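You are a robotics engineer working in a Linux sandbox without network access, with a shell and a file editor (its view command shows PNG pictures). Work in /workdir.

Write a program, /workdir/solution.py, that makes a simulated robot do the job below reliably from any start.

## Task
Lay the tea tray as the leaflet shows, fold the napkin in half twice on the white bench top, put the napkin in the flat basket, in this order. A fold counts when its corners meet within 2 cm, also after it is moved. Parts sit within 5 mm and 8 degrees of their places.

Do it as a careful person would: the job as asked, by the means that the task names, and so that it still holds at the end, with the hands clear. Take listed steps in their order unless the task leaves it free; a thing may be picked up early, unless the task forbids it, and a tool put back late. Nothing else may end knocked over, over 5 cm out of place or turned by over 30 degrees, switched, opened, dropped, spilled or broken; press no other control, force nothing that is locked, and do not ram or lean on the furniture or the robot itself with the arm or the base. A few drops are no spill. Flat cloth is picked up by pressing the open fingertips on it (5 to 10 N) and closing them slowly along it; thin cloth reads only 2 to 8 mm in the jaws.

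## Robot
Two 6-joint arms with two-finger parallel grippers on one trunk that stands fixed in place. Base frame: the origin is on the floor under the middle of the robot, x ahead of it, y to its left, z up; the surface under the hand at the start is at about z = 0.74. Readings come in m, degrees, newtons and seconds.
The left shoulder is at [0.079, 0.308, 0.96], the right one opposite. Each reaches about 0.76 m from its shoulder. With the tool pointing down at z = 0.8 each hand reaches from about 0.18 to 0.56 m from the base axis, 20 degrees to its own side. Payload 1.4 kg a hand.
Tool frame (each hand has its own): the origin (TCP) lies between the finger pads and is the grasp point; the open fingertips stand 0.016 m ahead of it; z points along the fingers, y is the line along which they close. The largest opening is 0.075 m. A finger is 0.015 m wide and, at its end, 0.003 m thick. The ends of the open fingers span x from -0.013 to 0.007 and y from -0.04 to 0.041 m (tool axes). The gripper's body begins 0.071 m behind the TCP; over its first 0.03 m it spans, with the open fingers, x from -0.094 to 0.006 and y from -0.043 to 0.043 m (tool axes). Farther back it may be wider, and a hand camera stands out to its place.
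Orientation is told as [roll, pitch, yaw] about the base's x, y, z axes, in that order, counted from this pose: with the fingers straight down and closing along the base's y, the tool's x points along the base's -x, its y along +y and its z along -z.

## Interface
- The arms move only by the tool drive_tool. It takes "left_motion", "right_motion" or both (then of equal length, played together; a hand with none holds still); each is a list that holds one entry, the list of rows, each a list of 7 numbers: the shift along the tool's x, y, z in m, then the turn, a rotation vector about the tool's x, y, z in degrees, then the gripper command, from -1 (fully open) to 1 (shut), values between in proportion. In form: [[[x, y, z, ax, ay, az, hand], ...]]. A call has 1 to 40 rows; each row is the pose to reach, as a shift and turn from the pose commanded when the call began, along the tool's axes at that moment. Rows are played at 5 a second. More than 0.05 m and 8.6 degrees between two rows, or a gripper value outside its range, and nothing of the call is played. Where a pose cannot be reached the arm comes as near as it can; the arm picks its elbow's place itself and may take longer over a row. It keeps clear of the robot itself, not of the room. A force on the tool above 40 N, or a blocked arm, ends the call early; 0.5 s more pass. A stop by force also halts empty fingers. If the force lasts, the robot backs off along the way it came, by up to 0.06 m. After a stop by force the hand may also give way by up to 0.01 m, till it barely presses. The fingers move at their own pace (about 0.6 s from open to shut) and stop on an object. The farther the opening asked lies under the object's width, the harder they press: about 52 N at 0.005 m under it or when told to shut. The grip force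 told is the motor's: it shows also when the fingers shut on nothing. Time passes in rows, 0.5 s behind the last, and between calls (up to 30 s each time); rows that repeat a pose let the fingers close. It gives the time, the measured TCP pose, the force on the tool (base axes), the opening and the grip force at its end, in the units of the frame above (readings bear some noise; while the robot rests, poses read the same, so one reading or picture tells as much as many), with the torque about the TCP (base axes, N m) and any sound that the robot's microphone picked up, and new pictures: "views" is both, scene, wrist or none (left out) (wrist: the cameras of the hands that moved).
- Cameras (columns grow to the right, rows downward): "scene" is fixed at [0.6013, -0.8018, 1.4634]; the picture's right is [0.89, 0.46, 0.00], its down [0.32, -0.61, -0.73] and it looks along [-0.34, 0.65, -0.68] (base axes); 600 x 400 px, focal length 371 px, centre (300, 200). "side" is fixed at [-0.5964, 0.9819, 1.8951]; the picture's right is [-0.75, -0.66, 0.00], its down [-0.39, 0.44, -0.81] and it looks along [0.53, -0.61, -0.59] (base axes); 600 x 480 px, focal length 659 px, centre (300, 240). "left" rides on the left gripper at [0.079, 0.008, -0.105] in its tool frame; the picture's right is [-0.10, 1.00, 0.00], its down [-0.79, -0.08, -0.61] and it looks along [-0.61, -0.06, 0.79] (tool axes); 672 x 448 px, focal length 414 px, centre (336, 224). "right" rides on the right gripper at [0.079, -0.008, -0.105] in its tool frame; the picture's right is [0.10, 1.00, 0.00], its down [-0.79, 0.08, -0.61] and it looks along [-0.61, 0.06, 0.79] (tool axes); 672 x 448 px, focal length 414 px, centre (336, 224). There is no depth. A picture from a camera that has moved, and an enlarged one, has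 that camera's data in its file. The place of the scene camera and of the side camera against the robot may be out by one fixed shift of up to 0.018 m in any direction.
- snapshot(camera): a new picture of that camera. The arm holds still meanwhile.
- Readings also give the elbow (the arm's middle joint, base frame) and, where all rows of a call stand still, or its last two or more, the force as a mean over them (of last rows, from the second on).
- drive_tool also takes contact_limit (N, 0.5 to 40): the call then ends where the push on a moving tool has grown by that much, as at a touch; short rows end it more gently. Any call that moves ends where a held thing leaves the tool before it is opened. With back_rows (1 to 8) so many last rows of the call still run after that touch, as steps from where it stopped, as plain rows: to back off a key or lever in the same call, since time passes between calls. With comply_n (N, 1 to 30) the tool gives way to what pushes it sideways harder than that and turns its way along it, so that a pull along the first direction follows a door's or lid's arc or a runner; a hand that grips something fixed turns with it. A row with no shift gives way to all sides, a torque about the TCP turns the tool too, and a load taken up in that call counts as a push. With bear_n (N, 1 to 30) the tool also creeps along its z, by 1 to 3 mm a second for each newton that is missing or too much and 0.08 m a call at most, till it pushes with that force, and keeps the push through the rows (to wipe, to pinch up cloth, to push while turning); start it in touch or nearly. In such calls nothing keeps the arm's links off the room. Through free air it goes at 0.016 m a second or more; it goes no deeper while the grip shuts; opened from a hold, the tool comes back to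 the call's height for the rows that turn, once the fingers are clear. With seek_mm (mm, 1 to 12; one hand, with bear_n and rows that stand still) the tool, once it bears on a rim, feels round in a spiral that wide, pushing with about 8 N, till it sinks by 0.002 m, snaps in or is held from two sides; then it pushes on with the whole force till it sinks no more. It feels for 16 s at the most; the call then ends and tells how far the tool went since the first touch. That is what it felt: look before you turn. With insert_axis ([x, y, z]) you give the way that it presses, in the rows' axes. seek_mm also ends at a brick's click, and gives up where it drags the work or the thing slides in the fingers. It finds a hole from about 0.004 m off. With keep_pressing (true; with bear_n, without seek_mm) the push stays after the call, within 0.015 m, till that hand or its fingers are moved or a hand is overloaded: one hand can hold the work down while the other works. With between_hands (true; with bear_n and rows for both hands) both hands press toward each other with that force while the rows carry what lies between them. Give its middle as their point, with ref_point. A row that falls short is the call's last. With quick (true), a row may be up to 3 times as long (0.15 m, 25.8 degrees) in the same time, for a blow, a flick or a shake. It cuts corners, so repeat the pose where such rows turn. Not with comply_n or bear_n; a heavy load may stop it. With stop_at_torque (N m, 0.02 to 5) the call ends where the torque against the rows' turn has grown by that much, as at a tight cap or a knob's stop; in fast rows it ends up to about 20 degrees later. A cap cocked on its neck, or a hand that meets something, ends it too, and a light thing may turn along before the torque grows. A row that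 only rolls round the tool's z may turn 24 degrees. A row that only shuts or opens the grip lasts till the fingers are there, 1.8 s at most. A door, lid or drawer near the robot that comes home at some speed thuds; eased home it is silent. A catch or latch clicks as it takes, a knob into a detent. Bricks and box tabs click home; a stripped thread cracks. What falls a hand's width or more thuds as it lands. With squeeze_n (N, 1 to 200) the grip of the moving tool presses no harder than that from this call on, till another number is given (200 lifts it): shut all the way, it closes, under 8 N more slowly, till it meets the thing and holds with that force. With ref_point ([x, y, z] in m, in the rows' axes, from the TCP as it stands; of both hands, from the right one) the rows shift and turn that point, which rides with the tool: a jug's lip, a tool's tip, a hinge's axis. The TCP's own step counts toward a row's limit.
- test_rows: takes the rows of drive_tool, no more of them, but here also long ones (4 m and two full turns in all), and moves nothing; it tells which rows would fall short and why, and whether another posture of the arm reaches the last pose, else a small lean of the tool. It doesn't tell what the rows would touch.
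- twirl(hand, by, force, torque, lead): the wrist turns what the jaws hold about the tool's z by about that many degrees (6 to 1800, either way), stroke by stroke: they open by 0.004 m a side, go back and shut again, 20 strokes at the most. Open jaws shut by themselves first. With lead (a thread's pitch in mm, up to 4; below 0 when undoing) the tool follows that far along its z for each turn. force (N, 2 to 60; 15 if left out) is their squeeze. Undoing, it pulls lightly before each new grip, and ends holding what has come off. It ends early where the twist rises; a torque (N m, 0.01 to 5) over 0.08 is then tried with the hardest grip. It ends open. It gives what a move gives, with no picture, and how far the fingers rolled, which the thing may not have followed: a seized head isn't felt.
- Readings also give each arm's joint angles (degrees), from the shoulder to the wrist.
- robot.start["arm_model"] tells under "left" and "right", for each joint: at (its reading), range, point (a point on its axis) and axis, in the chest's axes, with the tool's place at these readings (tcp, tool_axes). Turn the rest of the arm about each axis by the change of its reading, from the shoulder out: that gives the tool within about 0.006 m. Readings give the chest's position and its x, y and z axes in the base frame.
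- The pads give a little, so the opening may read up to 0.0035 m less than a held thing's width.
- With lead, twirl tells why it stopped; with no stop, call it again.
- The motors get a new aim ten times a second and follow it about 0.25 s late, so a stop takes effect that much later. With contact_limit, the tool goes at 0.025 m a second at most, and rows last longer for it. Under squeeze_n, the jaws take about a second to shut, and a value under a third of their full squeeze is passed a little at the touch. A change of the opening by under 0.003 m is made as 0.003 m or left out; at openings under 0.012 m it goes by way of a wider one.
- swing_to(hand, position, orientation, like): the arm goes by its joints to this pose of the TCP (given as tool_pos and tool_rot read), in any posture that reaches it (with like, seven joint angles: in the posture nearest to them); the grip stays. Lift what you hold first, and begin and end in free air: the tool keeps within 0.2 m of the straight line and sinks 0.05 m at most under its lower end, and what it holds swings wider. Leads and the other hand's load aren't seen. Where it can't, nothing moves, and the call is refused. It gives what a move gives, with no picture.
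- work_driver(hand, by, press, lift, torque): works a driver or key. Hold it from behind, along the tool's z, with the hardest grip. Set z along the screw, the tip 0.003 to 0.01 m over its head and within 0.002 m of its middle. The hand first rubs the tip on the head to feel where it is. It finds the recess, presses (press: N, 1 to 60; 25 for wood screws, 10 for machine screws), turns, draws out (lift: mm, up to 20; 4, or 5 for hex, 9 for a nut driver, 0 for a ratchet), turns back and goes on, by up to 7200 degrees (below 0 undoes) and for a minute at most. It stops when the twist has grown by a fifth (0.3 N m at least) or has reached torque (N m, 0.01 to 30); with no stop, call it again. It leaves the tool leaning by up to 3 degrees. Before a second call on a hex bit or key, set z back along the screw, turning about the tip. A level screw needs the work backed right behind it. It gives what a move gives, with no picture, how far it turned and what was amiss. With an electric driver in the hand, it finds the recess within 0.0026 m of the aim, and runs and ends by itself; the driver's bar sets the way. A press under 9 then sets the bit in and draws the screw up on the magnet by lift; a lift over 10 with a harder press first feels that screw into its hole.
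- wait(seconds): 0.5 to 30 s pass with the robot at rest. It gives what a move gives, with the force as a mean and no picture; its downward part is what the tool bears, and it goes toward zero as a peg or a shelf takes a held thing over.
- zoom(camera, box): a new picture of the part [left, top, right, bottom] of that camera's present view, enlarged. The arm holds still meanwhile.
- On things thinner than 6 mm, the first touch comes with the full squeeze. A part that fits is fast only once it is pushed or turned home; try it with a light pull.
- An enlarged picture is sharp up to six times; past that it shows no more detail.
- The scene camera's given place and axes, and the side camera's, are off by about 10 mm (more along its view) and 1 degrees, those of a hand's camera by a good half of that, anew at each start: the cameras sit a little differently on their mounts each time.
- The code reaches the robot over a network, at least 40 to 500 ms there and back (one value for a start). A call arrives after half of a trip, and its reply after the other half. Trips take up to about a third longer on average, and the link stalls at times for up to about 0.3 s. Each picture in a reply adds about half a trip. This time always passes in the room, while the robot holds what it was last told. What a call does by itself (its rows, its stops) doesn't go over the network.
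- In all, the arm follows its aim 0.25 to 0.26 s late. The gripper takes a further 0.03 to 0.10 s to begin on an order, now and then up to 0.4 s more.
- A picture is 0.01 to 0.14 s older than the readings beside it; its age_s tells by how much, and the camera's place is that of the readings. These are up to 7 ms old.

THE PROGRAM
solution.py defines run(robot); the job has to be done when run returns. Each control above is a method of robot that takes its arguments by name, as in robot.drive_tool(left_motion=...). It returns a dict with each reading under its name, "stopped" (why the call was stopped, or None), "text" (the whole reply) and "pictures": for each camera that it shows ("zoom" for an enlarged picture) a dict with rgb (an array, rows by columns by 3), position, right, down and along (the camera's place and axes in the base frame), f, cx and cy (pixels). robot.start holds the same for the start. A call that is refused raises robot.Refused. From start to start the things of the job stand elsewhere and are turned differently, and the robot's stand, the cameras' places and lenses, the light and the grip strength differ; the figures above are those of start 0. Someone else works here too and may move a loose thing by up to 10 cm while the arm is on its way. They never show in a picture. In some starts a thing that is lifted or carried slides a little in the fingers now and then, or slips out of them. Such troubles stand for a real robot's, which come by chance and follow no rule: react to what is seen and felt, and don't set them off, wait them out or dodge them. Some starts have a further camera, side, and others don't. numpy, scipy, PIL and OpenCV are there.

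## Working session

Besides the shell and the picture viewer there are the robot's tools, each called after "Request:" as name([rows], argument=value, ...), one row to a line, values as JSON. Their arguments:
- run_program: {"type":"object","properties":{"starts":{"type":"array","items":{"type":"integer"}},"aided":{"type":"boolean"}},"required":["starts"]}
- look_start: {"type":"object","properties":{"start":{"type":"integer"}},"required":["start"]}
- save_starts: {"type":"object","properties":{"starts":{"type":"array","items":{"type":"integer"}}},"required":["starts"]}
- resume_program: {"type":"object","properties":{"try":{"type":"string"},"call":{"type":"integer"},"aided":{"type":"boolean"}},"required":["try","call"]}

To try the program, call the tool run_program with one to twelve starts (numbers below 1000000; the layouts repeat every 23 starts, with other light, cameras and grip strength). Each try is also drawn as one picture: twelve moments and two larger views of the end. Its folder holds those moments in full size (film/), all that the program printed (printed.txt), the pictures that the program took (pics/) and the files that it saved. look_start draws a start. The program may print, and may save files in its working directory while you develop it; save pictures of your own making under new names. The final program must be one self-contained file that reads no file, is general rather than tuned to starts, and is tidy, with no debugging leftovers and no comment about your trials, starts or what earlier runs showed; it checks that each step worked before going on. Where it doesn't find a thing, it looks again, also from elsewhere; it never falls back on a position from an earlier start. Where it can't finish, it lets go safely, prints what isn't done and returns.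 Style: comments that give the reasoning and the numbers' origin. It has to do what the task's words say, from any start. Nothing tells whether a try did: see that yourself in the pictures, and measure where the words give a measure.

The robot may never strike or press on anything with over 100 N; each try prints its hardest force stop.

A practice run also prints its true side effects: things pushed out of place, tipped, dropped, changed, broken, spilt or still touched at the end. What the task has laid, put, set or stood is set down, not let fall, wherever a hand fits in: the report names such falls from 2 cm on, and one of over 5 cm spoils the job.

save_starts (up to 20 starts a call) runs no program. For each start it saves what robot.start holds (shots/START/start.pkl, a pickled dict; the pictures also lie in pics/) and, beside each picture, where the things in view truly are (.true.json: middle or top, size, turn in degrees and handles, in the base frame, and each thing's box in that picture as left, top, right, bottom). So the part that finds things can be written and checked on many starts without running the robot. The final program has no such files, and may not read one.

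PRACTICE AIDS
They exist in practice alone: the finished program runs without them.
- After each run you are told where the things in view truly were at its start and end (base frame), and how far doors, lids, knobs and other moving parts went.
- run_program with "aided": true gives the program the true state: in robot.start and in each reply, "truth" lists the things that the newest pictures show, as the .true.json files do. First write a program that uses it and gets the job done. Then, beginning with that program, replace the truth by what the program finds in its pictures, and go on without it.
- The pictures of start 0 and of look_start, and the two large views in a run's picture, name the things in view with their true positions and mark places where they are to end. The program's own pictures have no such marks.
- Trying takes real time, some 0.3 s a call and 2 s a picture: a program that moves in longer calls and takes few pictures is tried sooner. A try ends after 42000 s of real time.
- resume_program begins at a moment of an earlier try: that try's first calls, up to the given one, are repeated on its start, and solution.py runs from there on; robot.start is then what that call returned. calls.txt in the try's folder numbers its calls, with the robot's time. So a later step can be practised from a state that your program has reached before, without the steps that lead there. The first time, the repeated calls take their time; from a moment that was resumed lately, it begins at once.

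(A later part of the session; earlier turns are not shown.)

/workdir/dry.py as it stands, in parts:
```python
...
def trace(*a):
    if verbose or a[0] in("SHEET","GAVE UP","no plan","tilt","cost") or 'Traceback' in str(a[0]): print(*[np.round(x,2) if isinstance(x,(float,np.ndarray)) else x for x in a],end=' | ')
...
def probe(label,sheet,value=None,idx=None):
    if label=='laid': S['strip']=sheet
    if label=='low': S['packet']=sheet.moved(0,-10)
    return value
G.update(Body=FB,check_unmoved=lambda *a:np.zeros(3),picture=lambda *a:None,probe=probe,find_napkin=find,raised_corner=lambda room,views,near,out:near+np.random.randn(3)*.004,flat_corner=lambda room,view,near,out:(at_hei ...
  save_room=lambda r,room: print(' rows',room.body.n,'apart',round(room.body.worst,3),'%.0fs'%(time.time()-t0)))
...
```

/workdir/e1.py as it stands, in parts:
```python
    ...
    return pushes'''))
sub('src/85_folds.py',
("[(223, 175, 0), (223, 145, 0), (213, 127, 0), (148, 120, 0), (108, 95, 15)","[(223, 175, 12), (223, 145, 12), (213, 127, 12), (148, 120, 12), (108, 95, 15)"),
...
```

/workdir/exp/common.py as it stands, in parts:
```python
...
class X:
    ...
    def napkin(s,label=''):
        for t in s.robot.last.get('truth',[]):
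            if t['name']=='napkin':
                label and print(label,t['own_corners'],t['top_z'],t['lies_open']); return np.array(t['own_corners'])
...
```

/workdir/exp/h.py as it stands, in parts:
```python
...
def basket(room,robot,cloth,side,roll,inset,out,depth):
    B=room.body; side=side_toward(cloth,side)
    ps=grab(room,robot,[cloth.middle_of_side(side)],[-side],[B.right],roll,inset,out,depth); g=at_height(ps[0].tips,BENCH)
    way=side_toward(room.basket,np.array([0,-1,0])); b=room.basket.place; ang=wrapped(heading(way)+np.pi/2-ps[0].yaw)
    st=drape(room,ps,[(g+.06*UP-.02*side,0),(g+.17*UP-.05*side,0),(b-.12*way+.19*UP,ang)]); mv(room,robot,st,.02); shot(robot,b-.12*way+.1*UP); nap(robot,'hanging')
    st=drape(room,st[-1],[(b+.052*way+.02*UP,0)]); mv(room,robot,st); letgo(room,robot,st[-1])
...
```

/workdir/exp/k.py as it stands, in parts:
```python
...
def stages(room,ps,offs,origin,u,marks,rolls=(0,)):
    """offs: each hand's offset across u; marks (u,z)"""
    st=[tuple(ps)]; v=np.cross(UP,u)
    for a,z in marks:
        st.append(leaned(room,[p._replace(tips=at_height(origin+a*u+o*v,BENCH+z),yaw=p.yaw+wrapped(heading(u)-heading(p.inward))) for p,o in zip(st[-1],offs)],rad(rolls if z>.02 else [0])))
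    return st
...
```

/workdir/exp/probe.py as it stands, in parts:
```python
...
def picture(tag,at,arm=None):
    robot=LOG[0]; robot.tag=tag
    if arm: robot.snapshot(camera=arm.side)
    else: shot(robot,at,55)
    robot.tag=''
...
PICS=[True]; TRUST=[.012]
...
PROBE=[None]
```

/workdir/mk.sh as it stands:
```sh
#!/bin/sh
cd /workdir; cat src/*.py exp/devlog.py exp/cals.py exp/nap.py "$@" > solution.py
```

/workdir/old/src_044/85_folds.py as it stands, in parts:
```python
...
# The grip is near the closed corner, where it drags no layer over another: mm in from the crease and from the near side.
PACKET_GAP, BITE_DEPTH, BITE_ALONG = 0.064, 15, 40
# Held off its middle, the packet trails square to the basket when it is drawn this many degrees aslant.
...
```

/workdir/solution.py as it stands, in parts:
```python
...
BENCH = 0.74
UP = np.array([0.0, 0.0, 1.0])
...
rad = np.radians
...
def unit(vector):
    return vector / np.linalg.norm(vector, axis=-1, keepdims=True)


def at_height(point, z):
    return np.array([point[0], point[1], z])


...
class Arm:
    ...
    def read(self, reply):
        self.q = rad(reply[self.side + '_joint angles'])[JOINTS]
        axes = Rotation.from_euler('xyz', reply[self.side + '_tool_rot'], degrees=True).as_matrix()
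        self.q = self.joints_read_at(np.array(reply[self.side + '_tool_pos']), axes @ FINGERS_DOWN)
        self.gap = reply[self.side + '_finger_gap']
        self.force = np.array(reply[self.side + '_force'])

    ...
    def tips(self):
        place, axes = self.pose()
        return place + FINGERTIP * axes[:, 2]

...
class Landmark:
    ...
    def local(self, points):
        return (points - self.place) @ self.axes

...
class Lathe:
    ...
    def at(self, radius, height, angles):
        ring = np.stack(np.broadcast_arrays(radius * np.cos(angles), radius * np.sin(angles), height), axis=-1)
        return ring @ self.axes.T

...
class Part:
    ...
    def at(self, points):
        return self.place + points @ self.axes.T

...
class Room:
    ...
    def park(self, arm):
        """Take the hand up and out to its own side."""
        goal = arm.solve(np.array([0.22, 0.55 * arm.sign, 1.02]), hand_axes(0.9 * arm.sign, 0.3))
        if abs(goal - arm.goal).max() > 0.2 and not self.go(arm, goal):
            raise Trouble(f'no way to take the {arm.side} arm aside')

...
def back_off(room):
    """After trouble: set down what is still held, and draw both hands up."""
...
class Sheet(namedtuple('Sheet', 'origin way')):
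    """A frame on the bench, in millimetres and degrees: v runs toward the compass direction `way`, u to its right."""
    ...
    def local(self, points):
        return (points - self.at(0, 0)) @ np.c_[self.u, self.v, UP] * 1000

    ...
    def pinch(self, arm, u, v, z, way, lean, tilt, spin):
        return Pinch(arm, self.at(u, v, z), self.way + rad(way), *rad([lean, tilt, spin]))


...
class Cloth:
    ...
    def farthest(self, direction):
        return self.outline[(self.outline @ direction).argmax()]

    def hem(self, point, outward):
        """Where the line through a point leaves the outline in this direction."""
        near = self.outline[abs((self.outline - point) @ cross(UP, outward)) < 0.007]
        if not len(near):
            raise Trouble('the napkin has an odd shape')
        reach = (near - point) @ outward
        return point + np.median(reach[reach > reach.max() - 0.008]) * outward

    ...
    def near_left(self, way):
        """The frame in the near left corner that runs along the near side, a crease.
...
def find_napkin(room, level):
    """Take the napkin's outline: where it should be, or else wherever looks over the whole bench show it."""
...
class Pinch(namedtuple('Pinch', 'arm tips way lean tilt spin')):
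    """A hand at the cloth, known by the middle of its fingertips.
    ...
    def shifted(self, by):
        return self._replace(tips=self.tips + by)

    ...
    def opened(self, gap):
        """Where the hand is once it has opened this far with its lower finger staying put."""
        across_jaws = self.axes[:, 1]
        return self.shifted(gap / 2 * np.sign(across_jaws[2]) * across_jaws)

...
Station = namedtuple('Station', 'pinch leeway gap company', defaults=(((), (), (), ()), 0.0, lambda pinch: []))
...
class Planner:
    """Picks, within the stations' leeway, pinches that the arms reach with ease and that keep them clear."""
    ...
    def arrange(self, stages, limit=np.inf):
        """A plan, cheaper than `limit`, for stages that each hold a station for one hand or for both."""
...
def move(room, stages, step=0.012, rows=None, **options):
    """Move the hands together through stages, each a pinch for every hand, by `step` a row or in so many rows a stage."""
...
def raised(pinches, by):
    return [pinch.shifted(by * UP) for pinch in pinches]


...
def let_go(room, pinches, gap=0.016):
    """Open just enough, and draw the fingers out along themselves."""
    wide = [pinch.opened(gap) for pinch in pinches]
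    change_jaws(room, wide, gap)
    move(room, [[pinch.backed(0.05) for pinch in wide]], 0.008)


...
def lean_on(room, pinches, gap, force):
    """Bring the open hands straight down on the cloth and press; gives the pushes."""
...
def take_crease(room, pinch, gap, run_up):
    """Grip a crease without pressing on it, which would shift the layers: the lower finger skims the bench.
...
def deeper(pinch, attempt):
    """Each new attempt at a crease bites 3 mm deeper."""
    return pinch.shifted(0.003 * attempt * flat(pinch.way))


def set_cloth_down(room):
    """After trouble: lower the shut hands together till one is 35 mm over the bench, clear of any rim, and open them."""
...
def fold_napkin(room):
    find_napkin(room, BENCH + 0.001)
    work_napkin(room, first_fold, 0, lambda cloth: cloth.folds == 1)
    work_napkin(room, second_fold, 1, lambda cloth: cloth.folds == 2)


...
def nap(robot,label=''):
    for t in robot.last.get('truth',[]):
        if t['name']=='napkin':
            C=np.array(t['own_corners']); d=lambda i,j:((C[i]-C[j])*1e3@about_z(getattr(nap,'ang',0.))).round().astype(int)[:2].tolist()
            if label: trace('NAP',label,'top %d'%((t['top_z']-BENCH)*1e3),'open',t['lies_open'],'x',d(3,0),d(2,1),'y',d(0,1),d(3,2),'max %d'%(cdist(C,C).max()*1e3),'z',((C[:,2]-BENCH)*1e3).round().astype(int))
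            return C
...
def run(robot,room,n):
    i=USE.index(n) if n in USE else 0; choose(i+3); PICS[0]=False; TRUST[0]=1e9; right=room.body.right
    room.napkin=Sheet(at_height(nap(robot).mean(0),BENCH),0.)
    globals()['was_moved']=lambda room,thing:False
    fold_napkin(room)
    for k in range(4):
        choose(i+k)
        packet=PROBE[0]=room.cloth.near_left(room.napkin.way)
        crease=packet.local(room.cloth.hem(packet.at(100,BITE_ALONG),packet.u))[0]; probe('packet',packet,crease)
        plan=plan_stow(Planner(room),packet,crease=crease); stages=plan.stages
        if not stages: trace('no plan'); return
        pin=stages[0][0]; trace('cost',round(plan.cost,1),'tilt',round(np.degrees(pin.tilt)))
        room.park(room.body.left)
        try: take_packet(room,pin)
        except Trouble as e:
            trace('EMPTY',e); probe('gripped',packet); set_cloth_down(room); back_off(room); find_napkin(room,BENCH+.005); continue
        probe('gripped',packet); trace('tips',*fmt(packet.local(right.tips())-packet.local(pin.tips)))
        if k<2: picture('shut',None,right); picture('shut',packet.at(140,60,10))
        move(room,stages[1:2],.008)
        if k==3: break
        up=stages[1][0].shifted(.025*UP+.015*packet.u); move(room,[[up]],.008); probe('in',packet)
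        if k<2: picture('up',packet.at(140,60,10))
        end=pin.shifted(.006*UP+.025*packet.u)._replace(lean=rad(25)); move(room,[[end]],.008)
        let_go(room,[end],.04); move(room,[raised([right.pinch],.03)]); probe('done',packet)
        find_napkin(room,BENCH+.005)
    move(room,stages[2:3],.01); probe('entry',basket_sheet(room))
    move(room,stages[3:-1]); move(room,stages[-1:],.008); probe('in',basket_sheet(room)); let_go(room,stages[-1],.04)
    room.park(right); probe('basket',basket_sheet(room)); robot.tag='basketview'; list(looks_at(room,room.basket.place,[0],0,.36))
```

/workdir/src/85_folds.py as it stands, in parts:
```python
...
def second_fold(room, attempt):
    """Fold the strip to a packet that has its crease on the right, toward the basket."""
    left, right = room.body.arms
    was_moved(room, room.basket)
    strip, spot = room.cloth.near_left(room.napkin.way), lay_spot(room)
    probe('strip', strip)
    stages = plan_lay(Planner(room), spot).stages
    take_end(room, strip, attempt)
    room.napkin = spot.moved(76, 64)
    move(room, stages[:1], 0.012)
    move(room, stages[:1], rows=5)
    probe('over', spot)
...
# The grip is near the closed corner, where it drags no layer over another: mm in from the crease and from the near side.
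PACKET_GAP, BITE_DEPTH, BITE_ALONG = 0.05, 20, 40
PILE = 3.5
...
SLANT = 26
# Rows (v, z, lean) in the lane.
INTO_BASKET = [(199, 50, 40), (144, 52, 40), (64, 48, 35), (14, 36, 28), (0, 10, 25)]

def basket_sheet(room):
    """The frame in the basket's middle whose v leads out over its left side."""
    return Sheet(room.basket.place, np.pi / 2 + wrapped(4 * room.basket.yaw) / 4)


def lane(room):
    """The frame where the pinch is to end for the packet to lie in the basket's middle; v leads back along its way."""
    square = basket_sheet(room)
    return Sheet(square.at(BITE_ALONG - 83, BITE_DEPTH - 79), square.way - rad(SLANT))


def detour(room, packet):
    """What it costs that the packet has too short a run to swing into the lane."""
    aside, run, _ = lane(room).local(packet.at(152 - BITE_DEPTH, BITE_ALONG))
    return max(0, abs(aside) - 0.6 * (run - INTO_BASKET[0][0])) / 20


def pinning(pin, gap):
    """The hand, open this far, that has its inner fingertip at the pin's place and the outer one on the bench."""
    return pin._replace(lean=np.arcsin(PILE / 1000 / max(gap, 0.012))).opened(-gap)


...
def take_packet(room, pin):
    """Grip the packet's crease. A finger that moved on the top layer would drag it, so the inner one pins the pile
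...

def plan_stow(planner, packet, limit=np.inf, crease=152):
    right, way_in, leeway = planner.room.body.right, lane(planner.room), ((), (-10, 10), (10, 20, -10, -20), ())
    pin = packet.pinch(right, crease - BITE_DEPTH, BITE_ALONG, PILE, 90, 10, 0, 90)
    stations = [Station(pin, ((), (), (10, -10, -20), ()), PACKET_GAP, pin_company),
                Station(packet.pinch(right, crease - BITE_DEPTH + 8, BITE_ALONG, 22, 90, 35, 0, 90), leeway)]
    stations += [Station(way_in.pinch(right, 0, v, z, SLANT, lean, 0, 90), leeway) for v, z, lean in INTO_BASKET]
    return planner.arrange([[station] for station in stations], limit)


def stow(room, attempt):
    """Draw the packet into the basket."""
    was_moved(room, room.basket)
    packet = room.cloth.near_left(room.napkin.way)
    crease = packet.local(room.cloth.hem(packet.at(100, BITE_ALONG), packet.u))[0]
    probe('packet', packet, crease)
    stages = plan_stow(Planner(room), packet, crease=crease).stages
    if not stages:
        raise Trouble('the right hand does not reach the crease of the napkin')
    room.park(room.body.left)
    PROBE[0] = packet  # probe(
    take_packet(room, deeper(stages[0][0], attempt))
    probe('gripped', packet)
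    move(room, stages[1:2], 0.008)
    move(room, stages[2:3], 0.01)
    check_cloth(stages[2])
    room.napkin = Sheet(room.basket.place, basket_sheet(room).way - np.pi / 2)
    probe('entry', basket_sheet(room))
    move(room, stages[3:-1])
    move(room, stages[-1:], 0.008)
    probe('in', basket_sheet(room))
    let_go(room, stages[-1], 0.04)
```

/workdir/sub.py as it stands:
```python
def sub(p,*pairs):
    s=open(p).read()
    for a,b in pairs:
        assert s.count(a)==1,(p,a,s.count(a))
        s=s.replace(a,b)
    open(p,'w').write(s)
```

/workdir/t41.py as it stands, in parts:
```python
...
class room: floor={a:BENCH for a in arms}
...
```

View /workdir/v/a.png

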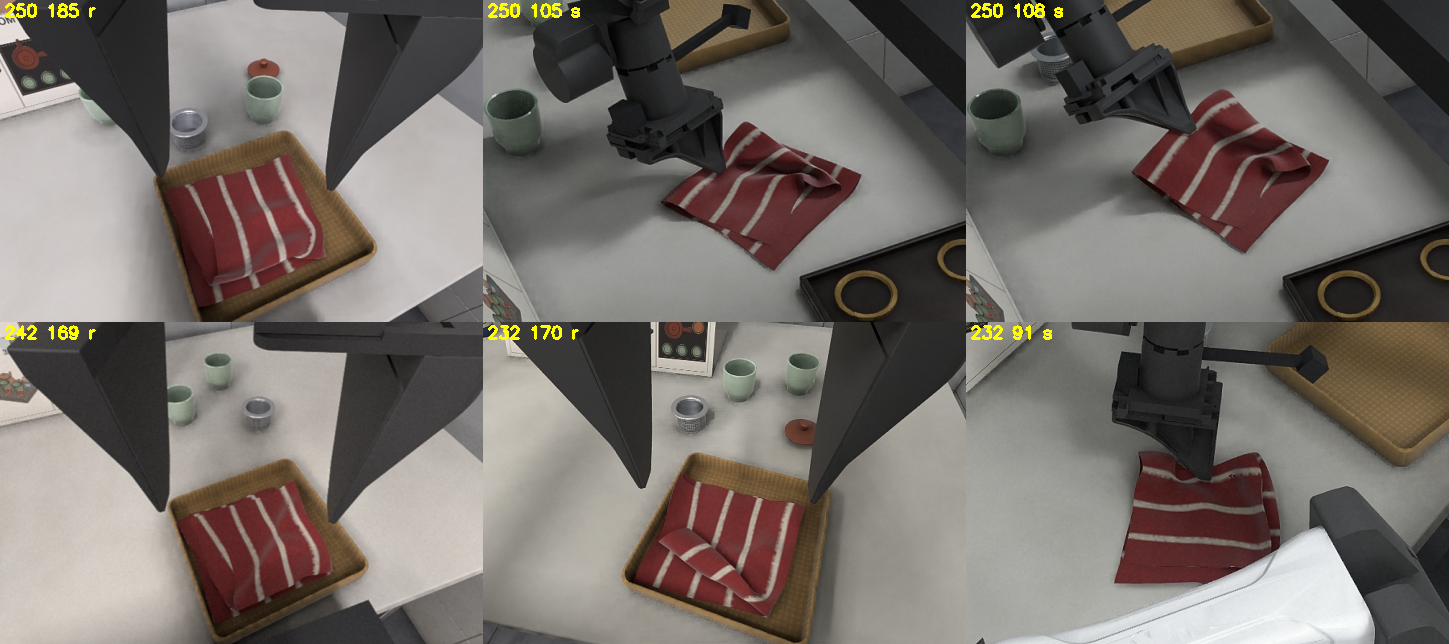

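```bash
cd /workdir; cat > e2.py <<'EOF'
from sub import sub
s=open('src/85_folds.py').read()
a=s.index('def pinning'); b=s.index('def stow(')
s=s[:a]+'''def plan_stow(planner, packet, limit=np.inf, crease=152):
    right, way_in, leeway = planner.room.body.right, lane(planner.room), ((), (-10, 10), (10, 20, -10, -20), ())
    grip = packet.pinch(right, crease - BITE_DEPTH, BITE_ALONG, 1, 90, 35, 0, 90)
    stations = [Station(grip, ((), (), (10, -10, -20), ()), PACKET_GAP, partial(crease_company, PACKET_GAP)),
                Station(packet.pinch(right, crease - BITE_DEPTH + 8, BITE_ALONG, 22, 90, 35, 0, 90), leeway)]
    stations += [Station(way_in.pinch(right, u, v, z, SLANT, lean, 0, 90), leeway) for u, v, z, lean in INTO_BASKET]
    return planner.arrange([[station] for station in stations], limit)


def unpress(room, pinches, pushes):
    move(room, [pinches], rows=3, pushes={arm: np.linspace(push, 0, 4)[1:] for arm, push in pushes.items()})


def stroke(room, start, ways, force):
    """Draw the shut fingertips over the cloth, pressing on it."""
    arm, pushes = start.arm, lean_on(room, [start], 0.0, force)
    probe('down', PROBE[0])
    for way in ways:
        aim = end = start.shifted(way)
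        # Friction bends the soft wrist back, so the aim is led on till the fingertips are there.
        for _ in range(3):
            move(room, [[aim]], 0.005, pushes=pushes)
            lag = at_height(end.tips - arm.tips(), 0)
            trace('lag', lag * 1e3, arm.force)
            if np.linalg.norm(lag) < 0.002:
                break
            aim = aim.shifted(lag)
        probe('low', PROBE[0])
    here = end.shifted(-lag)
    move(room, [[here]], rows=2, pushes=pushes)
    unpress(room, [here], pushes)
    move(room, [raised([here], 0.04)], 0.008)


def fencing(fence, gap):
    """The hand, open this far, that has its outer fingertip at the fence's place on the bench and the inner one on the packet."""
    return fence._replace(lean=-np.arcsin(PILE / 1000 / gap)).opened(gap)


def jog(room, fence, gap, travel, force):
    pushes = lean_on(room, [fencing(fence, gap)], gap, force)
    probe('down', PROBE[0])
    gaps = np.linspace(gap, gap - travel, 1 + round(travel / 0.004))[1:]
    move(room, [[fencing(fence, gap)] for gap in gaps], rows=1, gaps={fence.arm: gaps}, pushes=pushes)
    probe('low', PROBE[0])
    unpress(room, [fence.arm.pinch], pushes)
    move(room, [raised([fence.arm.pinch], 0.04)], 0.008)


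'''+s[b:]
open('src/85_folds.py','w').write(s)
sub('src/85_folds.py',
("PACKET_GAP, BITE_DEPTH, BITE_ALONG = 0.05, 20, 40","PACKET_GAP, BITE_DEPTH, BITE_ALONG = 0.064, 15, 40"),
("# Rows (v, z, lean) in the lane.\nINTO_BASKET = [(199, 50, 40), (144, 52, 40), (64, 48, 35), (14, 36, 28), (0, 10, 25)]",
 "# Rows (u, v, z, lean) in the lane. The hand overshoots, so that the trailing hems drop off the rim.\nINTO_BASKET = [(0, 199, 50, 40), (0, 144, 52, 40), (0, 64, 48, 35), (0, 10, 42, 30), (8, -18, 40, 28), (1, -3, 24, 22), (0, 0, 11, 20)]"),
("BITE_DEPTH - 79)","BITE_DEPTH - 83)"),
("INTO_BASKET[0][0]","INTO_BASKET[0][1]"),
("    PROBE[0] = packet  # probe(\n    take_packet(room, deeper(stages[0][0], attempt))\n","    take_crease(room, deeper(stages[0][0], attempt), PACKET_GAP, run_up=False)\n"))
EOF
python3 e2.py
cat > exp/zf.py <<'EOF'
USE='230 232 235 239 242 245 247 250 210 211 209 212'.split()
W=91
def bench_packet(room):
    packet=PROBE[0]=room.cloth.near_left(room.napkin.way); probe('packet',packet); return packet
def basket_jog(robot,room,kind,over,force):
    right=room.body.right; trace('VARIANT',0,kind,over,force)
    box=PROBE[0]=Sheet(room.basket.place,basket_sheet(room).way-np.pi/2); probe('packet',box)
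    C=nap(robot)[ORDER]; top=box.local(C[3]); du,dv=-W-over-top[0],W+over-top[1]
    start=box.pinch(right,top[0]+45,top[1]-45,8,0,0,0,0)
    plan=Planner(room).arrange([[Station(start,((),(10,20),(),(45,-45)))]])
    ways={'diag':[du*box.u+dv*box.v],'uv':[du*box.u,du*box.u+dv*box.v],'u':[du*box.u]}[kind]
    trace('travel',round(du),round(dv)); stroke(room,plan.stages[0][0],[w/1e3 for w in ways],force); probe('done',box)
    robot.tag='basketview'; find_napkin(room,BENCH+.009); robot.tag=''
def tried(room,f,*a):
    try: f(*a)
    except Trouble as e: trace('EMPTY',e); set_cloth_down(room); back_off(room); find_napkin(room,BENCH+.005)
def bench_jog(room,side,travel,force):
    right=room.body.right; trace('VARIANT',0,side,travel,force); packet=bench_packet(room)
    if side=='u': p=packet.local(room.cloth.hem(packet.at(60,118),-packet.u)); fence=packet.pinch(right,p[0]-7,118,0,90,0,0,90)
    else: p=packet.local(room.cloth.hem(packet.at(35,90),packet.v)); fence=packet.pinch(right,35,p[1]+7,0,0,0,0,-90)
    plan=Planner(room).arrange([[Station(fence,((),(),(10,-10,20,-20),(180,-180)),.064)]])
    if not plan.stages: trace('no plan'); return
    room.park(room.body.left); jog(room,plan.stages[0][0],.064,travel/1e3,force); probe('done',packet); find_napkin(room,BENCH+.005)
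def corner_test(room,depth,lean):
    right=room.body.right; trace('VARIANT',0,'corner',depth,lean); packet=bench_packet(room)
    out=unit(packet.u-packet.v); tip=room.cloth.farthest(out)
    grip=Pinch(right,tip-depth/1e3*out+.001*UP,packet.way+rad(45),rad(lean),0.,rad(90))
    plan=Planner(room).arrange([[Station(grip,((15,30),(),(10,-10,-20),(-180,)),.05,partial(crease_company,.05))]])
    if not plan.stages: trace('no plan'); return
    grip=plan.stages[0][0]; trace('cost',round(plan.cost,1),np.degrees([grip.way-packet.way,grip.tilt,grip.spin]).round()); room.park(room.body.left)
    take_crease(room,grip,.05,False); probe('gripped',packet); picture('shut',None,right)
    move(room,[[grip.shifted(.022*UP+.008*packet.u)],[grip.shifted(.045*UP+.025*packet.u)]],.008); probe('in',packet); picture('up',packet.at(140,60,10))
    end=grip.shifted(.008*UP+.035*packet.u); move(room,[[end]],.008); let_go(room,[end],.04); move(room,[raised([right.pinch],.03)]); probe('done',packet); find_napkin(room,BENCH+.005)
@guarded
def run(robot,room,n):
    i=USE.index(n) if n in USE else 0; PICS[0]=False; TRUST[0]=1e9
    room.napkin=Sheet(at_height(nap(robot).mean(0),BENCH),0.)
    globals()['was_moved']=lambda room,thing:False
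    fold_napkin(room)
    if i%2==0:
        for side in('u','v'): tried(room,bench_jog,room,side,(20,28)[i//2%2],(5,8)[i//4%2])
    else: tried(room,corner_test,room,(12,18)[i//2%2],(35,25)[i//4%2])
    trace('VARIANT',0,'stow')
    for attempt in range(3):
        try: stow(room,attempt); break
        except Trouble as e: trace('EMPTY',e); set_cloth_down(room); back_off(room); find_napkin(room,BENCH+.005)
    move(room,[raised([room.body.right.pinch],.03)]); probe('basket',basket_sheet(room)); robot.tag='basketview'; find_napkin(room,BENCH+.009); robot.tag=''
    V=[('diag',3,4),('uv',3,4),('diag',10,4),('diag',3,7),('uv',10,7),('u',6,4)]
    for k in(i//2,i//2+2+i%2): tried(room,basket_jog,robot,room,*V[k%6])
EOF
./mk.sh exp/probe.py exp/zf.py; python3 chk.py solution.py | grep -i undefined
sed -i "s/G.update(Body=FB,/G.update(Body=FB,nap=lambda r,l='',f=G['nap']:(f(r) if 'packet' not in S else np.tile(G['basket_sheet'](G['ROOM'][0]).at(60,65),(4,1))),/; s/\"tilt\",\"cost\")/\"tilt\",\"cost\",\"EMPTY\",\"travel\")/" dry.py; T=500 ./dr.sh 230,235 232,242
```

```text
undefined []
230 SHEET [ 0.3  -0.03  0.74] 8 27.1 | SHEET [ 0.3  -0.06  0.74] 32 9.5 | travel -29 34 | travel -36 41 |  rows 1079 apart 0.009 33s
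235 SHEET [0.28 0.06 0.74] 16 14.5 | SHEET [ 0.32 -0.01  0.74] 32 7.1 | travel -29 34 | travel -29 34 |  rows 1070 apart 0.007 24s
232 SHEET [0.3  0.12 0.74] 24 15.0 | SHEET [0.32 0.03 0.74] 32 6.0 | cost 2.1 [45.  0. 90.] | travel -29 34 | travel -29 34 |  rows 1056 apart 0.012 36s
242 SHEET [0.3  0.06 0.74] 8 16.0 | SHEET [ 0.32 -0.02  0.74] 32 7.9 | travel -36 41 | travel -36 41 |  rows 1085 apart 0.007 31s
```

Request:
run_program(starts=[230,232,235,239,242,245,247,250,210,211,209,212], aided=true)

```text
start 230: the program ran to its end; ended at 285 s after 147 calls; force stops 0; side effects: none; picture: runs/046_start230/film.png
truly, at the start (base frame, m): tea tray middle [0.309, 0.223, 0.748], turned -93.0 degrees; clay teapot middle [0.52, 0.067, 0.773], turned 4.0 degrees; tea tin middle [0.429, 0.404, 0.774], turned 87.0 degrees; small cup middle [0.576, 0.263, 0.768], turned -158.0 degrees; small cup middle [0.442, -0.382, 0.768], turned 43.0 degrees; small cup middle [0.611, -0.466, 0.768], turned 127.0 degrees; tea strainer middle [0.559, -0.351, 0.758], turned 93.0 degrees; teapot lid middle [0.441, -0.494, 0.753], turned -67.0 degrees; napkin middle [0.384, -0.151, 0.74], its own corners [[0.229, 0.008, 0.742], [0.226, -0.295, 0.741], [0.53, -0.303, 0.741], [0.532, -0.001, 0.741]], 100% lying open; white bench top top [0.528, -0.15, 0.74], turned -90.0 degrees; napkin basket top [0.283, -0.45, 0.744], turned -91.0 degrees; flat basket middle [0.283, -0.45, 0.754], turned -91.0 degrees
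truly, at the end (base frame, m): tea tray middle [0.309, 0.223, 0.748], turned -93.0 degrees; clay teapot middle [0.52, 0.067, 0.773], turned 4.0 degrees; tea tin middle [0.429, 0.404, 0.774], turned 87.0 degrees; small cup middle [0.576, 0.263, 0.768], turned -158.0 degrees; small cup middle [0.442, -0.382, 0.768], turned 43.0 degrees; small cup middle [0.611, -0.466, 0.768], turned 127.0 degrees; tea strainer middle [0.559, -0.351, 0.758], turned 93.0 degrees; teapot lid middle [0.441, -0.494, 0.753], turned -67.0 degrees; napkin middle [0.303, -0.425, 0.749], its own corners [[0.374, -0.358, 0.746], [0.371, -0.358, 0.745], [0.372, -0.358, 0.745], [0.37, -0.358, 0.758]], 26% lying open; white bench top top [0.528, -0.15, 0.74], turned -90.0 degrees; napkin basket top [0.283, -0.45, 0.744], turned -91.0 degrees; flat basket middle [0.283, -0.45, 0.754], turned -91.0 degrees

start 232: the program ran to its end; ended at 293 s after 155 calls; force stops 0; side effects: none; picture: runs/046_start232/film.png
truly, at the start (base frame, m): tea tray middle [0.367, 0.387, 0.748], turned -87.0 degrees; clay teapot middle [0.578, 0.322, 0.773], turned 0.0 degrees; tea tin middle [0.76, 0.353, 0.774], turned -31.0 degrees; small cup middle [0.649, 0.528, 0.768], turned -75.0 degrees; small cup middle [0.676, -0.341, 0.768], turned -127.0 degrees; small cup middle [0.637, -0.237, 0.768], turned 156.0 degrees; tea strainer middle [0.546, -0.172, 0.758], turned -99.0 degrees; teapot lid middle [0.554, -0.351, 0.753], turned -85.0 degrees; napkin middle [0.452, 0.05, 0.74], its own corners [[0.287, 0.199, 0.742], [0.303, -0.103, 0.741], [0.607, -0.093, 0.741], [0.591, 0.209, 0.741]], 100% lying open; white bench top top [0.578, 0.05, 0.74], turned -90.0 degrees; napkin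 basket top [0.354, -0.275, 0.744], turned -99.0 degrees; flat basket middle [0.354, -0.275, 0.754], turned -99.0 degrees
truly, at the end (base frame, m): tea tray middle [0.367, 0.387, 0.748], turned -87.0 degrees; clay teapot middle [0.578, 0.322, 0.773], turned 0.0 degrees; tea tin middle [0.76, 0.353, 0.774], turned -31.0 degrees; small cup middle [0.649, 0.528, 0.768], turned -75.0 degrees; small cup middle [0.676, -0.341, 0.768], turned -127.0 degrees; small cup middle [0.637, -0.237, 0.768], turned 156.0 degrees; tea strainer middle [0.546, -0.172, 0.758], turned -99.0 degrees; teapot lid middle [0.554, -0.351, 0.753], turned -85.0 degrees; napkin middle [0.385, -0.25, 0.752], its own corners [[0.457, -0.195, 0.745], [0.458, -0.197, 0.745], [0.462, -0.198, 0.745], [0.456, -0.196, 0.765]], 24% lying open; white bench top top [0.578, 0.05, 0.74], turned -90.0 degrees; napkin basket top [0.356, -0.273, 0.744], turned -99.0 degrees; flat basket middle [0.356, -0.273, 0.754], turned -99.0 degrees

start 235: the program ran to its end; ended at 311 s after 163 calls; force stops 0; side effects: none; picture: runs/046_start235/film.png
truly, at the start (base frame, m): tea tray middle [0.364, 0.256, 0.748], turned -90.0 degrees; clay teapot middle [0.583, 0.172, 0.773], turned -7.0 degrees; tea tin middle [0.538, 0.395, 0.774], turned 117.0 degrees; small cup middle [0.668, 0.318, 0.768], turned 26.0 degrees; small cup middle [0.634, -0.22, 0.768], turned -149.0 degrees; small cup middle [0.557, -0.437, 0.768], turned -141.0 degrees; tea strainer middle [0.518, -0.24, 0.758], turned -92.0 degrees; teapot lid middle [0.67, -0.517, 0.753], turned 146.0 degrees; napkin middle [0.426, -0.054, 0.74], its own corners [[0.26, 0.093, 0.742], [0.279, -0.208, 0.741], [0.582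, -0.196, 0.741], [0.564, 0.106, 0.741]], 100% lying open; white bench top top [0.578, -0.05, 0.74], turned -90.0 degrees; napkin basket top [0.352, -0.35, 0.744], turned -102.0 degrees; flat basket middle [0.352, -0.35, 0.754], turned -102.0 degrees
truly, at the end (base frame, m): tea tray middle [0.403, 0.305, 0.748], turned -90.0 degrees; clay teapot middle [0.583, 0.172, 0.773], turned -7.0 degrees; tea tin middle [0.538, 0.395, 0.774], turned 117.0 degrees; small cup middle [0.668, 0.318, 0.768], turned 26.0 degrees; small cup middle [0.634, -0.22, 0.768], turned -149.0 degrees; small cup middle [0.557, -0.437, 0.768], turned -141.0 degrees; tea strainer middle [0.518, -0.24, 0.759], turned -92.0 degrees; teapot lid middle [0.67, -0.517, 0.753], turned 146.0 degrees; napkin middle [0.384, -0.322, 0.749], its own corners [[0.463, -0.269, 0.75], [0.455, -0.268, 0.746], [0.453, -0.267, 0.745], [0.46, -0.28, 0.763]], 26% lying open; white bench top top [0.578, -0.05, 0.74], turned -90.0 degrees; napkin basket top [0.354, -0.342, 0.744], turned -101.0 degrees; flat basket middle [0.354, -0.342, 0.754], turned -101.0 degrees

start 239: the program ran to its end; ended at 303 s after 152 calls; force stops 0; side effects: none; picture: runs/046_start239/film.png
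truly, at the start (base frame, m): tea tray middle [0.347, 0.134, 0.748], turned -180.0 degrees; clay teapot middle [0.567, 0.177, 0.773], turned 82.0 degrees; tea tin middle [0.476, 0.33, 0.774], turned -168.0 degrees; small cup middle [0.585, 0.003, 0.768], turned -136.0 degrees; small cup middle [0.543, -0.553, 0.768], turned 179.0 degrees; small cup middle [0.573, -0.633, 0.768], turned -79.0 degrees; tea strainer middle [0.587, -0.145, 0.758], turned 49.0 degrees; teapot lid middle [0.605, -0.311, 0.753], turned -73.0 degrees; napkin middle [0.384, -0.151, 0.74], its own corners [[0.229, 0.008, 0.742], [0.226, -0.295, 0.741], [0.53, -0.303, 0.741], [0.532, -0.001, 0.741]], 100% lying open; white bench top top [0.528, -0.15, 0.74], turned -90.0 degrees; napkin basket top [0.306, -0.435, 0.744], turned -92.0 degrees; flat basket middle [0.306, -0.435, 0.754], turned -92.0 degrees
truly, at the end (base frame, m): tea tray middle [0.347, 0.134, 0.748], turned -180.0 degrees; clay teapot middle [0.567, 0.177, 0.773], turned 82.0 degrees; tea tin middle [0.476, 0.33, 0.774], turned -168.0 degrees; small cup middle [0.585, 0.003, 0.768], turned -136.0 degrees; small cup middle [0.543, -0.553, 0.768], turned 179.0 degrees; small cup middle [0.573, -0.633, 0.768], turned -79.0 degrees; tea strainer middle [0.587, -0.145, 0.759], turned 49.0 degrees; teapot lid middle [0.605, -0.311, 0.753], turned -73.0 degrees; napkin middle [0.34, -0.402, 0.747], its own corners [[0.409, -0.336, 0.747], [0.404, -0.336, 0.746], [0.405, -0.336, 0.745], [0.409, -0.343, 0.763]], 25% lying open; white bench top top [0.528, -0.15, 0.74], turned -90.0 degrees; napkin basket top [0.314, -0.426, 0.744], turned -92.0 degrees; flat basket middle [0.314, -0.426, 0.754], turned -92.0 degrees

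start 242: the program ran to its end; ended at 368 s after 171 calls; force stops 0; side effects: none; picture: runs/046_start242/film.png
truly, at the start (base frame, m): tea tray middle [0.365, 0.238, 0.748], turned -81.0 degrees; clay teapot middle [0.57, 0.172, 0.773], turned 180.0 degrees; tea tin middle [0.597, 0.432, 0.774], turned -125.0 degrees; small cup middle [0.55, 0.331, 0.768], turned -114.0 degrees; small cup middle [0.576, -0.349, 0.768], turned -113.0 degrees; small cup middle [0.656, -0.444, 0.768], turned 93.0 degrees; tea strainer middle [0.517, -0.475, 0.758], turned -150.0 degrees; teapot lid middle [0.565, -0.259, 0.753], turned 2.0 degrees; napkin middle [0.369, -0.112, 0.74], its own corners [[0.206, 0.038, 0.742], [0.219, -0.264, 0.741], [0.523, -0.256, 0.741], [0.509, 0.046, 0.741]], 100% lying open; white bench top top [0.528, -0.1, 0.74], turned -90.0 degrees; napkin basket top [0.294, -0.393, 0.744], turned -85.0 degrees; flat basket middle [0.294, -0.393, 0.754], turned -85.0 degrees
truly, at the end (base frame, m): tea tray middle [0.365, 0.238, 0.748], turned -81.0 degrees; clay teapot middle [0.57, 0.172, 0.773], turned 180.0 degrees; tea tin middle [0.597, 0.432, 0.774], turned -125.0 degrees; small cup middle [0.55, 0.331, 0.768], turned -114.0 degrees; small cup middle [0.576, -0.349, 0.768], turned -113.0 degrees; small cup middle [0.656, -0.444, 0.768], turned 93.0 degrees; tea strainer middle [0.517, -0.475, 0.758], turned -150.0 degrees; teapot lid middle [0.565, -0.259, 0.753], turned 2.0 degrees; napkin middle [0.32, -0.355, 0.748], its own corners [[0.38, -0.279, 0.747], [0.378, -0.279, 0.746], [0.377, -0.279, 0.745], [0.376, -0.289, 0.764]], 26% lying open; white bench top top [0.528, -0.1, 0.74], turned -90.0 degrees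; napkin basket top [0.298, -0.382, 0.744], turned -84.0 degrees; flat basket middle [0.298, -0.382, 0.754], turned -84.0 degrees

start 245: the program ran to its end; ended at 308 s after 158 calls; force stops 0; side effects: none; picture: runs/046_start245/film.png
truly, at the start (base frame, m): tea tray middle [0.349, 0.373, 0.748], turned -93.0 degrees; clay teapot middle [0.548, 0.276, 0.773], turned -7.0 degrees; tea tin middle [0.653, 0.472, 0.774], turned 126.0 degrees; small cup middle [0.346, 0.564, 0.768], turned 90.0 degrees; small cup middle [0.549, -0.23, 0.768], turned -78.0 degrees; small cup middle [0.615, -0.383, 0.768], turned 76.0 degrees; tea strainer middle [0.5, -0.408, 0.758], turned 124.0 degrees; teapot lid middle [0.671, -0.177, 0.753], turned -76.0 degrees; napkin middle [0.48, 0.044, 0.74], its own corners [[0.323, 0.2, 0.742], [0.324, -0.102, 0.741], [0.628, -0.106, 0.741], [0.627, 0.195, 0.741]], 100% lying open; white bench top top [0.578, 0.05, 0.74], turned -90.0 degrees; napkin basket top [0.351, -0.223, 0.744], turned -84.0 degrees; flat basket middle [0.351, -0.223, 0.754], turned -84.0 degrees
truly, at the end (base frame, m): tea tray middle [0.349, 0.373, 0.748], turned -93.0 degrees; clay teapot middle [0.548, 0.276, 0.773], turned -7.0 degrees; tea tin middle [0.653, 0.472, 0.774], turned 126.0 degrees; small cup middle [0.346, 0.564, 0.768], turned 90.0 degrees; small cup middle [0.549, -0.23, 0.768], turned -78.0 degrees; small cup middle [0.615, -0.383, 0.768], turned 76.0 degrees; tea strainer middle [0.5, -0.408, 0.758], turned 124.0 degrees; teapot lid middle [0.671, -0.177, 0.753], turned -76.0 degrees; napkin middle [0.365, -0.185, 0.749], its own corners [[0.41, -0.105, 0.745], [0.391, -0.107, 0.746], [0.388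, -0.108, 0.745], [0.414, -0.112, 0.769]], 26% lying open; white bench top top [0.578, 0.05, 0.74], turned -90.0 degrees; napkin basket top [0.356, -0.205, 0.744], turned -83.0 degrees; flat basket middle [0.356, -0.205, 0.754], turned -83.0 degrees
Trying again: a hand was stopped at the napkin.

start 247: the program ran to its end; ended at 301 s after 163 calls; force stops 0; side effects: none; picture: runs/046_start247/film.png
truly, at the start (base frame, m): tea tray middle [0.338, 0.159, 0.748], turned -89.0 degrees; clay teapot middle [0.54, 0.09, 0.773], turned -6.0 degrees; tea tin middle [0.569, 0.233, 0.774], turned 167.0 degrees; small cup middle [0.62, 0.362, 0.768], turned -169.0 degrees; small cup middle [0.561, -0.378, 0.768], turned 162.0 degrees; small cup middle [0.576, -0.536, 0.768], turned -111.0 degrees; tea strainer middle [0.627, -0.142, 0.758], turned 85.0 degrees; teapot lid middle [0.714, -0.371, 0.753], turned 5.0 degrees; napkin middle [0.385, -0.148, 0.74], its own corners [[0.231, 0.011, 0.742], [0.226, -0.291, 0.741], [0.53, -0.301, 0.741], [0.534, 0.001, 0.741]], 100% lying open; white bench top top [0.578, -0.15, 0.74], turned -90.0 degrees; napkin basket top [0.359, -0.46, 0.744], turned -91.0 degrees; flat basket middle [0.359, -0.46, 0.754], turned -91.0 degrees
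truly, at the end (base frame, m): tea tray middle [0.338, 0.159, 0.748], turned -89.0 degrees; clay teapot middle [0.54, 0.09, 0.773], turned -6.0 degrees; tea tin middle [0.569, 0.233, 0.774], turned 167.0 degrees; small cup middle [0.62, 0.362, 0.768], turned -169.0 degrees; small cup middle [0.561, -0.378, 0.768], turned 162.0 degrees; small cup middle [0.576, -0.536, 0.768], turned -111.0 degrees; tea strainer middle [0.627, -0.142, 0.758], turned 85.0 degrees; teapot lid middle [0.714, -0.371, 0.753], turned 5.0 degrees; napkin middle [0.379, -0.422, 0.749], its own corners [[0.448, -0.354, 0.746], [0.432, -0.354, 0.745], [0.439, -0.354, 0.744], [0.448, -0.367, 0.759]], 25% lying open; white bench top top [0.578, -0.15, 0.74], turned -90.0 degrees; napkin basket top [0.365, -0.447, 0.744], turned -90.0 degrees; flat basket middle [0.365, -0.447, 0.754], turned -90.0 degrees

start 250: the program ran to its end; ended at 337 s after 172 calls; force stops 0; side effects: none; picture: runs/046_start250/film.png
truly, at the start (base frame, m): tea tray middle [0.319, 0.146, 0.748], turned -95.0 degrees; clay teapot middle [0.534, 0.163, 0.773], turned 176.0 degrees; tea tin middle [0.436, 0.324, 0.774], turned -13.0 degrees; small cup middle [0.615, 0.332, 0.768], turned -129.0 degrees; small cup middle [0.578, -0.316, 0.768], turned 22.0 degrees; small cup middle [0.478, -0.533, 0.768], turned 161.0 degrees; tea strainer middle [0.479, -0.415, 0.758], turned -75.0 degrees; teapot lid middle [0.579, -0.586, 0.753], turned -72.0 degrees; napkin middle [0.457, -0.143, 0.74], its own corners [[0.295, 0.008, 0.742], [0.306, -0.293, 0.741], [0.608, -0.289, 0.741], [0.599, 0.012, 0.741]], 100% lying open; white bench top top [0.528, -0.15, 0.74], turned -90.0 degrees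; napkin basket top [0.32, -0.442, 0.744], turned -91.0 degrees; flat basket middle [0.32, -0.442, 0.754], turned -91.0 degrees
truly, at the end (base frame, m): tea tray middle [0.319, 0.146, 0.748], turned -95.0 degrees; clay teapot middle [0.534, 0.163, 0.773], turned 176.0 degrees; tea tin middle [0.436, 0.324, 0.774], turned -13.0 degrees; small cup middle [0.615, 0.332, 0.768], turned -129.0 degrees; small cup middle [0.578, -0.316, 0.768], turned 22.0 degrees; small cup middle [0.478, -0.533, 0.768], turned 161.0 degrees; tea strainer middle [0.479, -0.415, 0.758], turned -75.0 degrees; teapot lid middle [0.579, -0.586, 0.753], turned -72.0 degrees; napkin middle [0.345, -0.402, 0.748], its own corners [[0.415, -0.333, 0.747], [0.408, -0.334, 0.745], [0.403, -0.333, 0.745], [0.413, -0.348, 0.762]], 25% lying open; white bench top top [0.528, -0.15, 0.74], turned -90.0 degrees; napkin basket top [0.323, -0.427, 0.744], turned -89.0 degrees; flat basket middle [0.323, -0.427, 0.754], turned -89.0 degrees
Trying again: a hand was stopped at the napkin.

start 210: the program ran to its end; ended at 357 s after 182 calls; force stops 0; side effects: none; picture: runs/046_start210/film.png
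truly, at the start (base frame, m): tea tray middle [0.308, 0.285, 0.748], turned -87.0 degrees; clay teapot middle [0.518, 0.174, 0.773], turned -8.0 degrees; tea tin middle [0.483, 0.429, 0.774], turned -46.0 degrees; small cup middle [0.51, 0.334, 0.768], turned 88.0 degrees; small cup middle [0.603, -0.551, 0.768], turned 37.0 degrees; small cup middle [0.594, -0.178, 0.768], turned -115.0 degrees; tea strainer middle [0.605, -0.001, 0.758], turned 159.0 degrees; teapot lid middle [0.538, -0.457, 0.753], turned -6.0 degrees; napkin middle [0.384, -0.051, 0.74], its own corners [[0.229, 0.108, 0.742], [0.226, -0.195, 0.741], [0.53, -0.203, 0.741], [0.532, 0.099, 0.741]], 100% lying open; white bench top top [0.528, -0.05, 0.74], turned -90.0 degrees; napkin basket top [0.35, -0.37, 0.744], turned 13.0 degrees; flat basket middle [0.35, -0.37, 0.754], turned 13.0 degrees
truly, at the end (base frame, m): tea tray middle [0.308, 0.285, 0.748], turned -87.0 degrees; clay teapot middle [0.518, 0.174, 0.773], turned -8.0 degrees; tea tin middle [0.483, 0.429, 0.774], turned -46.0 degrees; small cup middle [0.51, 0.334, 0.768], turned 88.0 degrees; small cup middle [0.603, -0.551, 0.768], turned 37.0 degrees; small cup middle [0.594, -0.178, 0.768], turned -115.0 degrees; tea strainer middle [0.605, -0.001, 0.759], turned 159.0 degrees; teapot lid middle [0.538, -0.457, 0.753], turned -6.0 degrees; napkin middle [0.362, -0.331, 0.75], its own corners [[0.418, -0.257, 0.749], [0.418, -0.257, 0.746], [0.417, -0.257, 0.745], [0.408, -0.258, 0.771]], 25% lying open; white bench top top [0.528, -0.05, 0.74], turned -90.0 degrees; napkin basket top [0.349, -0.368, 0.744], turned 13.0 degrees; flat basket middle [0.349, -0.368, 0.754], turned 13.0 degrees
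Trying again: a hand was stopped at the napkin.

start 211: the program ran to its end; ended at 259 s after 120 calls; force stops 0; side effects: none; picture: runs/046_start211/film.png
truly, at the start (base frame, m): tea tray middle [0.308, 0.239, 0.748], turned -96.0 degrees; clay teapot middle [0.558, 0.137, 0.773], turned 1.0 degrees; tea tin middle [0.499, 0.364, 0.774], turned 23.0 degrees; small cup middle [0.711, 0.19, 0.768], turned 68.0 degrees; small cup middle [0.548, -0.423, 0.768], turned 117.0 degrees; small cup middle [0.612, -0.179, 0.768], turned 153.0 degrees; tea strainer middle [0.612, -0.335, 0.758], turned 175.0 degrees; teapot lid middle [0.451, -0.333, 0.753], turned -99.0 degrees; napkin middle [0.329, -0.088, 0.74], its own corners [[0.172, 0.069, 0.742], [0.173, -0.234, 0.741], [0.476, -0.239, 0.741], [0.476, 0.064, 0.741]], 100% lying open; white bench top top [0.528, -0.1, 0.74], turned -90.0 degrees; napkin basket top [0.29, -0.39, 0.744], turned -91.0 degrees; flat basket middle [0.29, -0.39, 0.754], turned -91.0 degrees
truly, at the end (base frame, m): tea tray middle [0.308, 0.239, 0.748], turned -96.0 degrees; clay teapot middle [0.558, 0.137, 0.773], turned 1.0 degrees; tea tin middle [0.499, 0.364, 0.774], turned 23.0 degrees; small cup middle [0.711, 0.19, 0.768], turned 68.0 degrees; small cup middle [0.548, -0.423, 0.768], turned 117.0 degrees; small cup middle [0.612, -0.179, 0.768], turned 153.0 degrees; tea strainer middle [0.612, -0.335, 0.758], turned 175.0 degrees; teapot lid middle [0.451, -0.333, 0.753], turned -99.0 degrees; napkin middle [0.438, -0.1, 0.742], its own corners [[0.389, 0.075, 0.741], [0.591, -0.151, 0.741], [0.571, -0.201, 0.741], [0.407, 0.052, 0.742]], 56% lying open; white bench top top [0.528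, -0.1, 0.74], turned -90.0 degrees; napkin basket top [0.29, -0.39, 0.744], turned -91.0 degrees; flat basket middle [0.29, -0.39, 0.754], turned -91.0 degrees; leaflet middle [0.772, -0.154, 0.873], turned -90.0 degrees
Trying again: the right arm was stopped on its way.
Trying again: the right hand has not got hold of the napkin.
Trying again: the right hand has not got hold of the napkin.
Trying again: the right hand has not got hold of the napkin.

start 209: the program ran to its end; ended at 376 s after 166 calls; force stops 0; side effects: none; picture: runs/046_start209/film.png
truly, at the start (base frame, m): tea tray middle [0.367, 0.387, 0.748], turned -87.0 degrees; clay teapot middle [0.578, 0.322, 0.773], turned 0.0 degrees; tea tin middle [0.76, 0.353, 0.774], turned -31.0 degrees; small cup middle [0.649, 0.528, 0.768], turned -75.0 degrees; small cup middle [0.676, -0.341, 0.768], turned -127.0 degrees; small cup middle [0.637, -0.237, 0.768], turned 156.0 degrees; tea strainer middle [0.546, -0.172, 0.758], turned -99.0 degrees; teapot lid middle [0.554, -0.351, 0.753], turned -85.0 degrees; napkin middle [0.452, 0.05, 0.74], its own corners [[0.287, 0.199, 0.742], [0.303, -0.103, 0.741], [0.607, -0.093, 0.741], [0.591, 0.209, 0.741]], 100% lying open; white bench top top [0.578, 0.05, 0.74], turned -90.0 degrees; napkin basket top [0.354, -0.275, 0.744], turned -99.0 degrees; flat basket middle [0.354, -0.275, 0.754], turned -99.0 degrees
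truly, at the end (base frame, m): tea tray middle [0.367, 0.387, 0.748], turned -87.0 degrees; clay teapot middle [0.578, 0.322, 0.773], turned 0.0 degrees; tea tin middle [0.76, 0.353, 0.774], turned -31.0 degrees; small cup middle [0.649, 0.528, 0.768], turned -75.0 degrees; small cup middle [0.676, -0.341, 0.768], turned -127.0 degrees; small cup middle [0.637, -0.237, 0.768], turned 156.0 degrees; tea strainer middle [0.546, -0.172, 0.758], turned -99.0 degrees; teapot lid middle [0.554, -0.351, 0.753], turned -85.0 degrees; napkin middle [0.364, -0.245, 0.748], its own corners [[0.441, -0.188, 0.746], [0.432, -0.187, 0.745], [0.434, -0.188, 0.745], [0.446, -0.194, 0.762]], 28% lying open; white bench top top [0.578, 0.05, 0.74], turned -90.0 degrees; napkin basket top [0.355, -0.269, 0.744], turned -99.0 degrees; flat basket middle [0.355, -0.269, 0.754], turned -99.0 degrees

start 212: the program ran to its end; ended at 287 s after 159 calls; force stops 0; side effects: none; picture: runs/046_start212/film.png
truly, at the start (base frame, m): tea tray middle [0.364, 0.256, 0.748], turned -90.0 degrees; clay teapot middle [0.583, 0.172, 0.773], turned -7.0 degrees; tea tin middle [0.538, 0.395, 0.774], turned 117.0 degrees; small cup middle [0.668, 0.318, 0.768], turned 26.0 degrees; small cup middle [0.634, -0.22, 0.768], turned -149.0 degrees; small cup middle [0.557, -0.437, 0.768], turned -141.0 degrees; tea strainer middle [0.518, -0.24, 0.758], turned -92.0 degrees; teapot lid middle [0.67, -0.517, 0.753], turned 146.0 degrees; napkin middle [0.426, -0.054, 0.74], its own corners [[0.26, 0.093, 0.742], [0.279, -0.208, 0.741], [0.582, -0.196, 0.741], [0.564, 0.106, 0.741]], 100% lying open; white bench top top [0.578, -0.05, 0.74], turned -90.0 degrees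; napkin basket top [0.352, -0.35, 0.744], turned -102.0 degrees; flat basket middle [0.352, -0.35, 0.754], turned -102.0 degrees
truly, at the end (base frame, m): tea tray middle [0.364, 0.256, 0.748], turned -90.0 degrees; clay teapot middle [0.583, 0.172, 0.773], turned -7.0 degrees; tea tin middle [0.538, 0.395, 0.774], turned 117.0 degrees; small cup middle [0.668, 0.318, 0.768], turned 26.0 degrees; small cup middle [0.634, -0.22, 0.768], turned -149.0 degrees; small cup middle [0.557, -0.437, 0.768], turned -141.0 degrees; tea strainer middle [0.518, -0.24, 0.758], turned -92.0 degrees; teapot lid middle [0.67, -0.517, 0.753], turned 146.0 degrees; napkin middle [0.385, -0.012, 0.743], its own corners [[0.424, 0.088, 0.741], [0.425, 0.081, 0.741], [0.429, 0.074, 0.741], [0.421, 0.076, 0.743]], 28% lying open; white bench top top [0.578, -0.05, 0.74], turned -90.0 degrees; napkin basket top [0.352, -0.35, 0.744], turned -102.0 degrees; flat basket middle [0.352, -0.35, 0.754], turned -102.0 degrees; leaflet middle [0.821, 0.008, 0.873], turned -89.0 degrees
```

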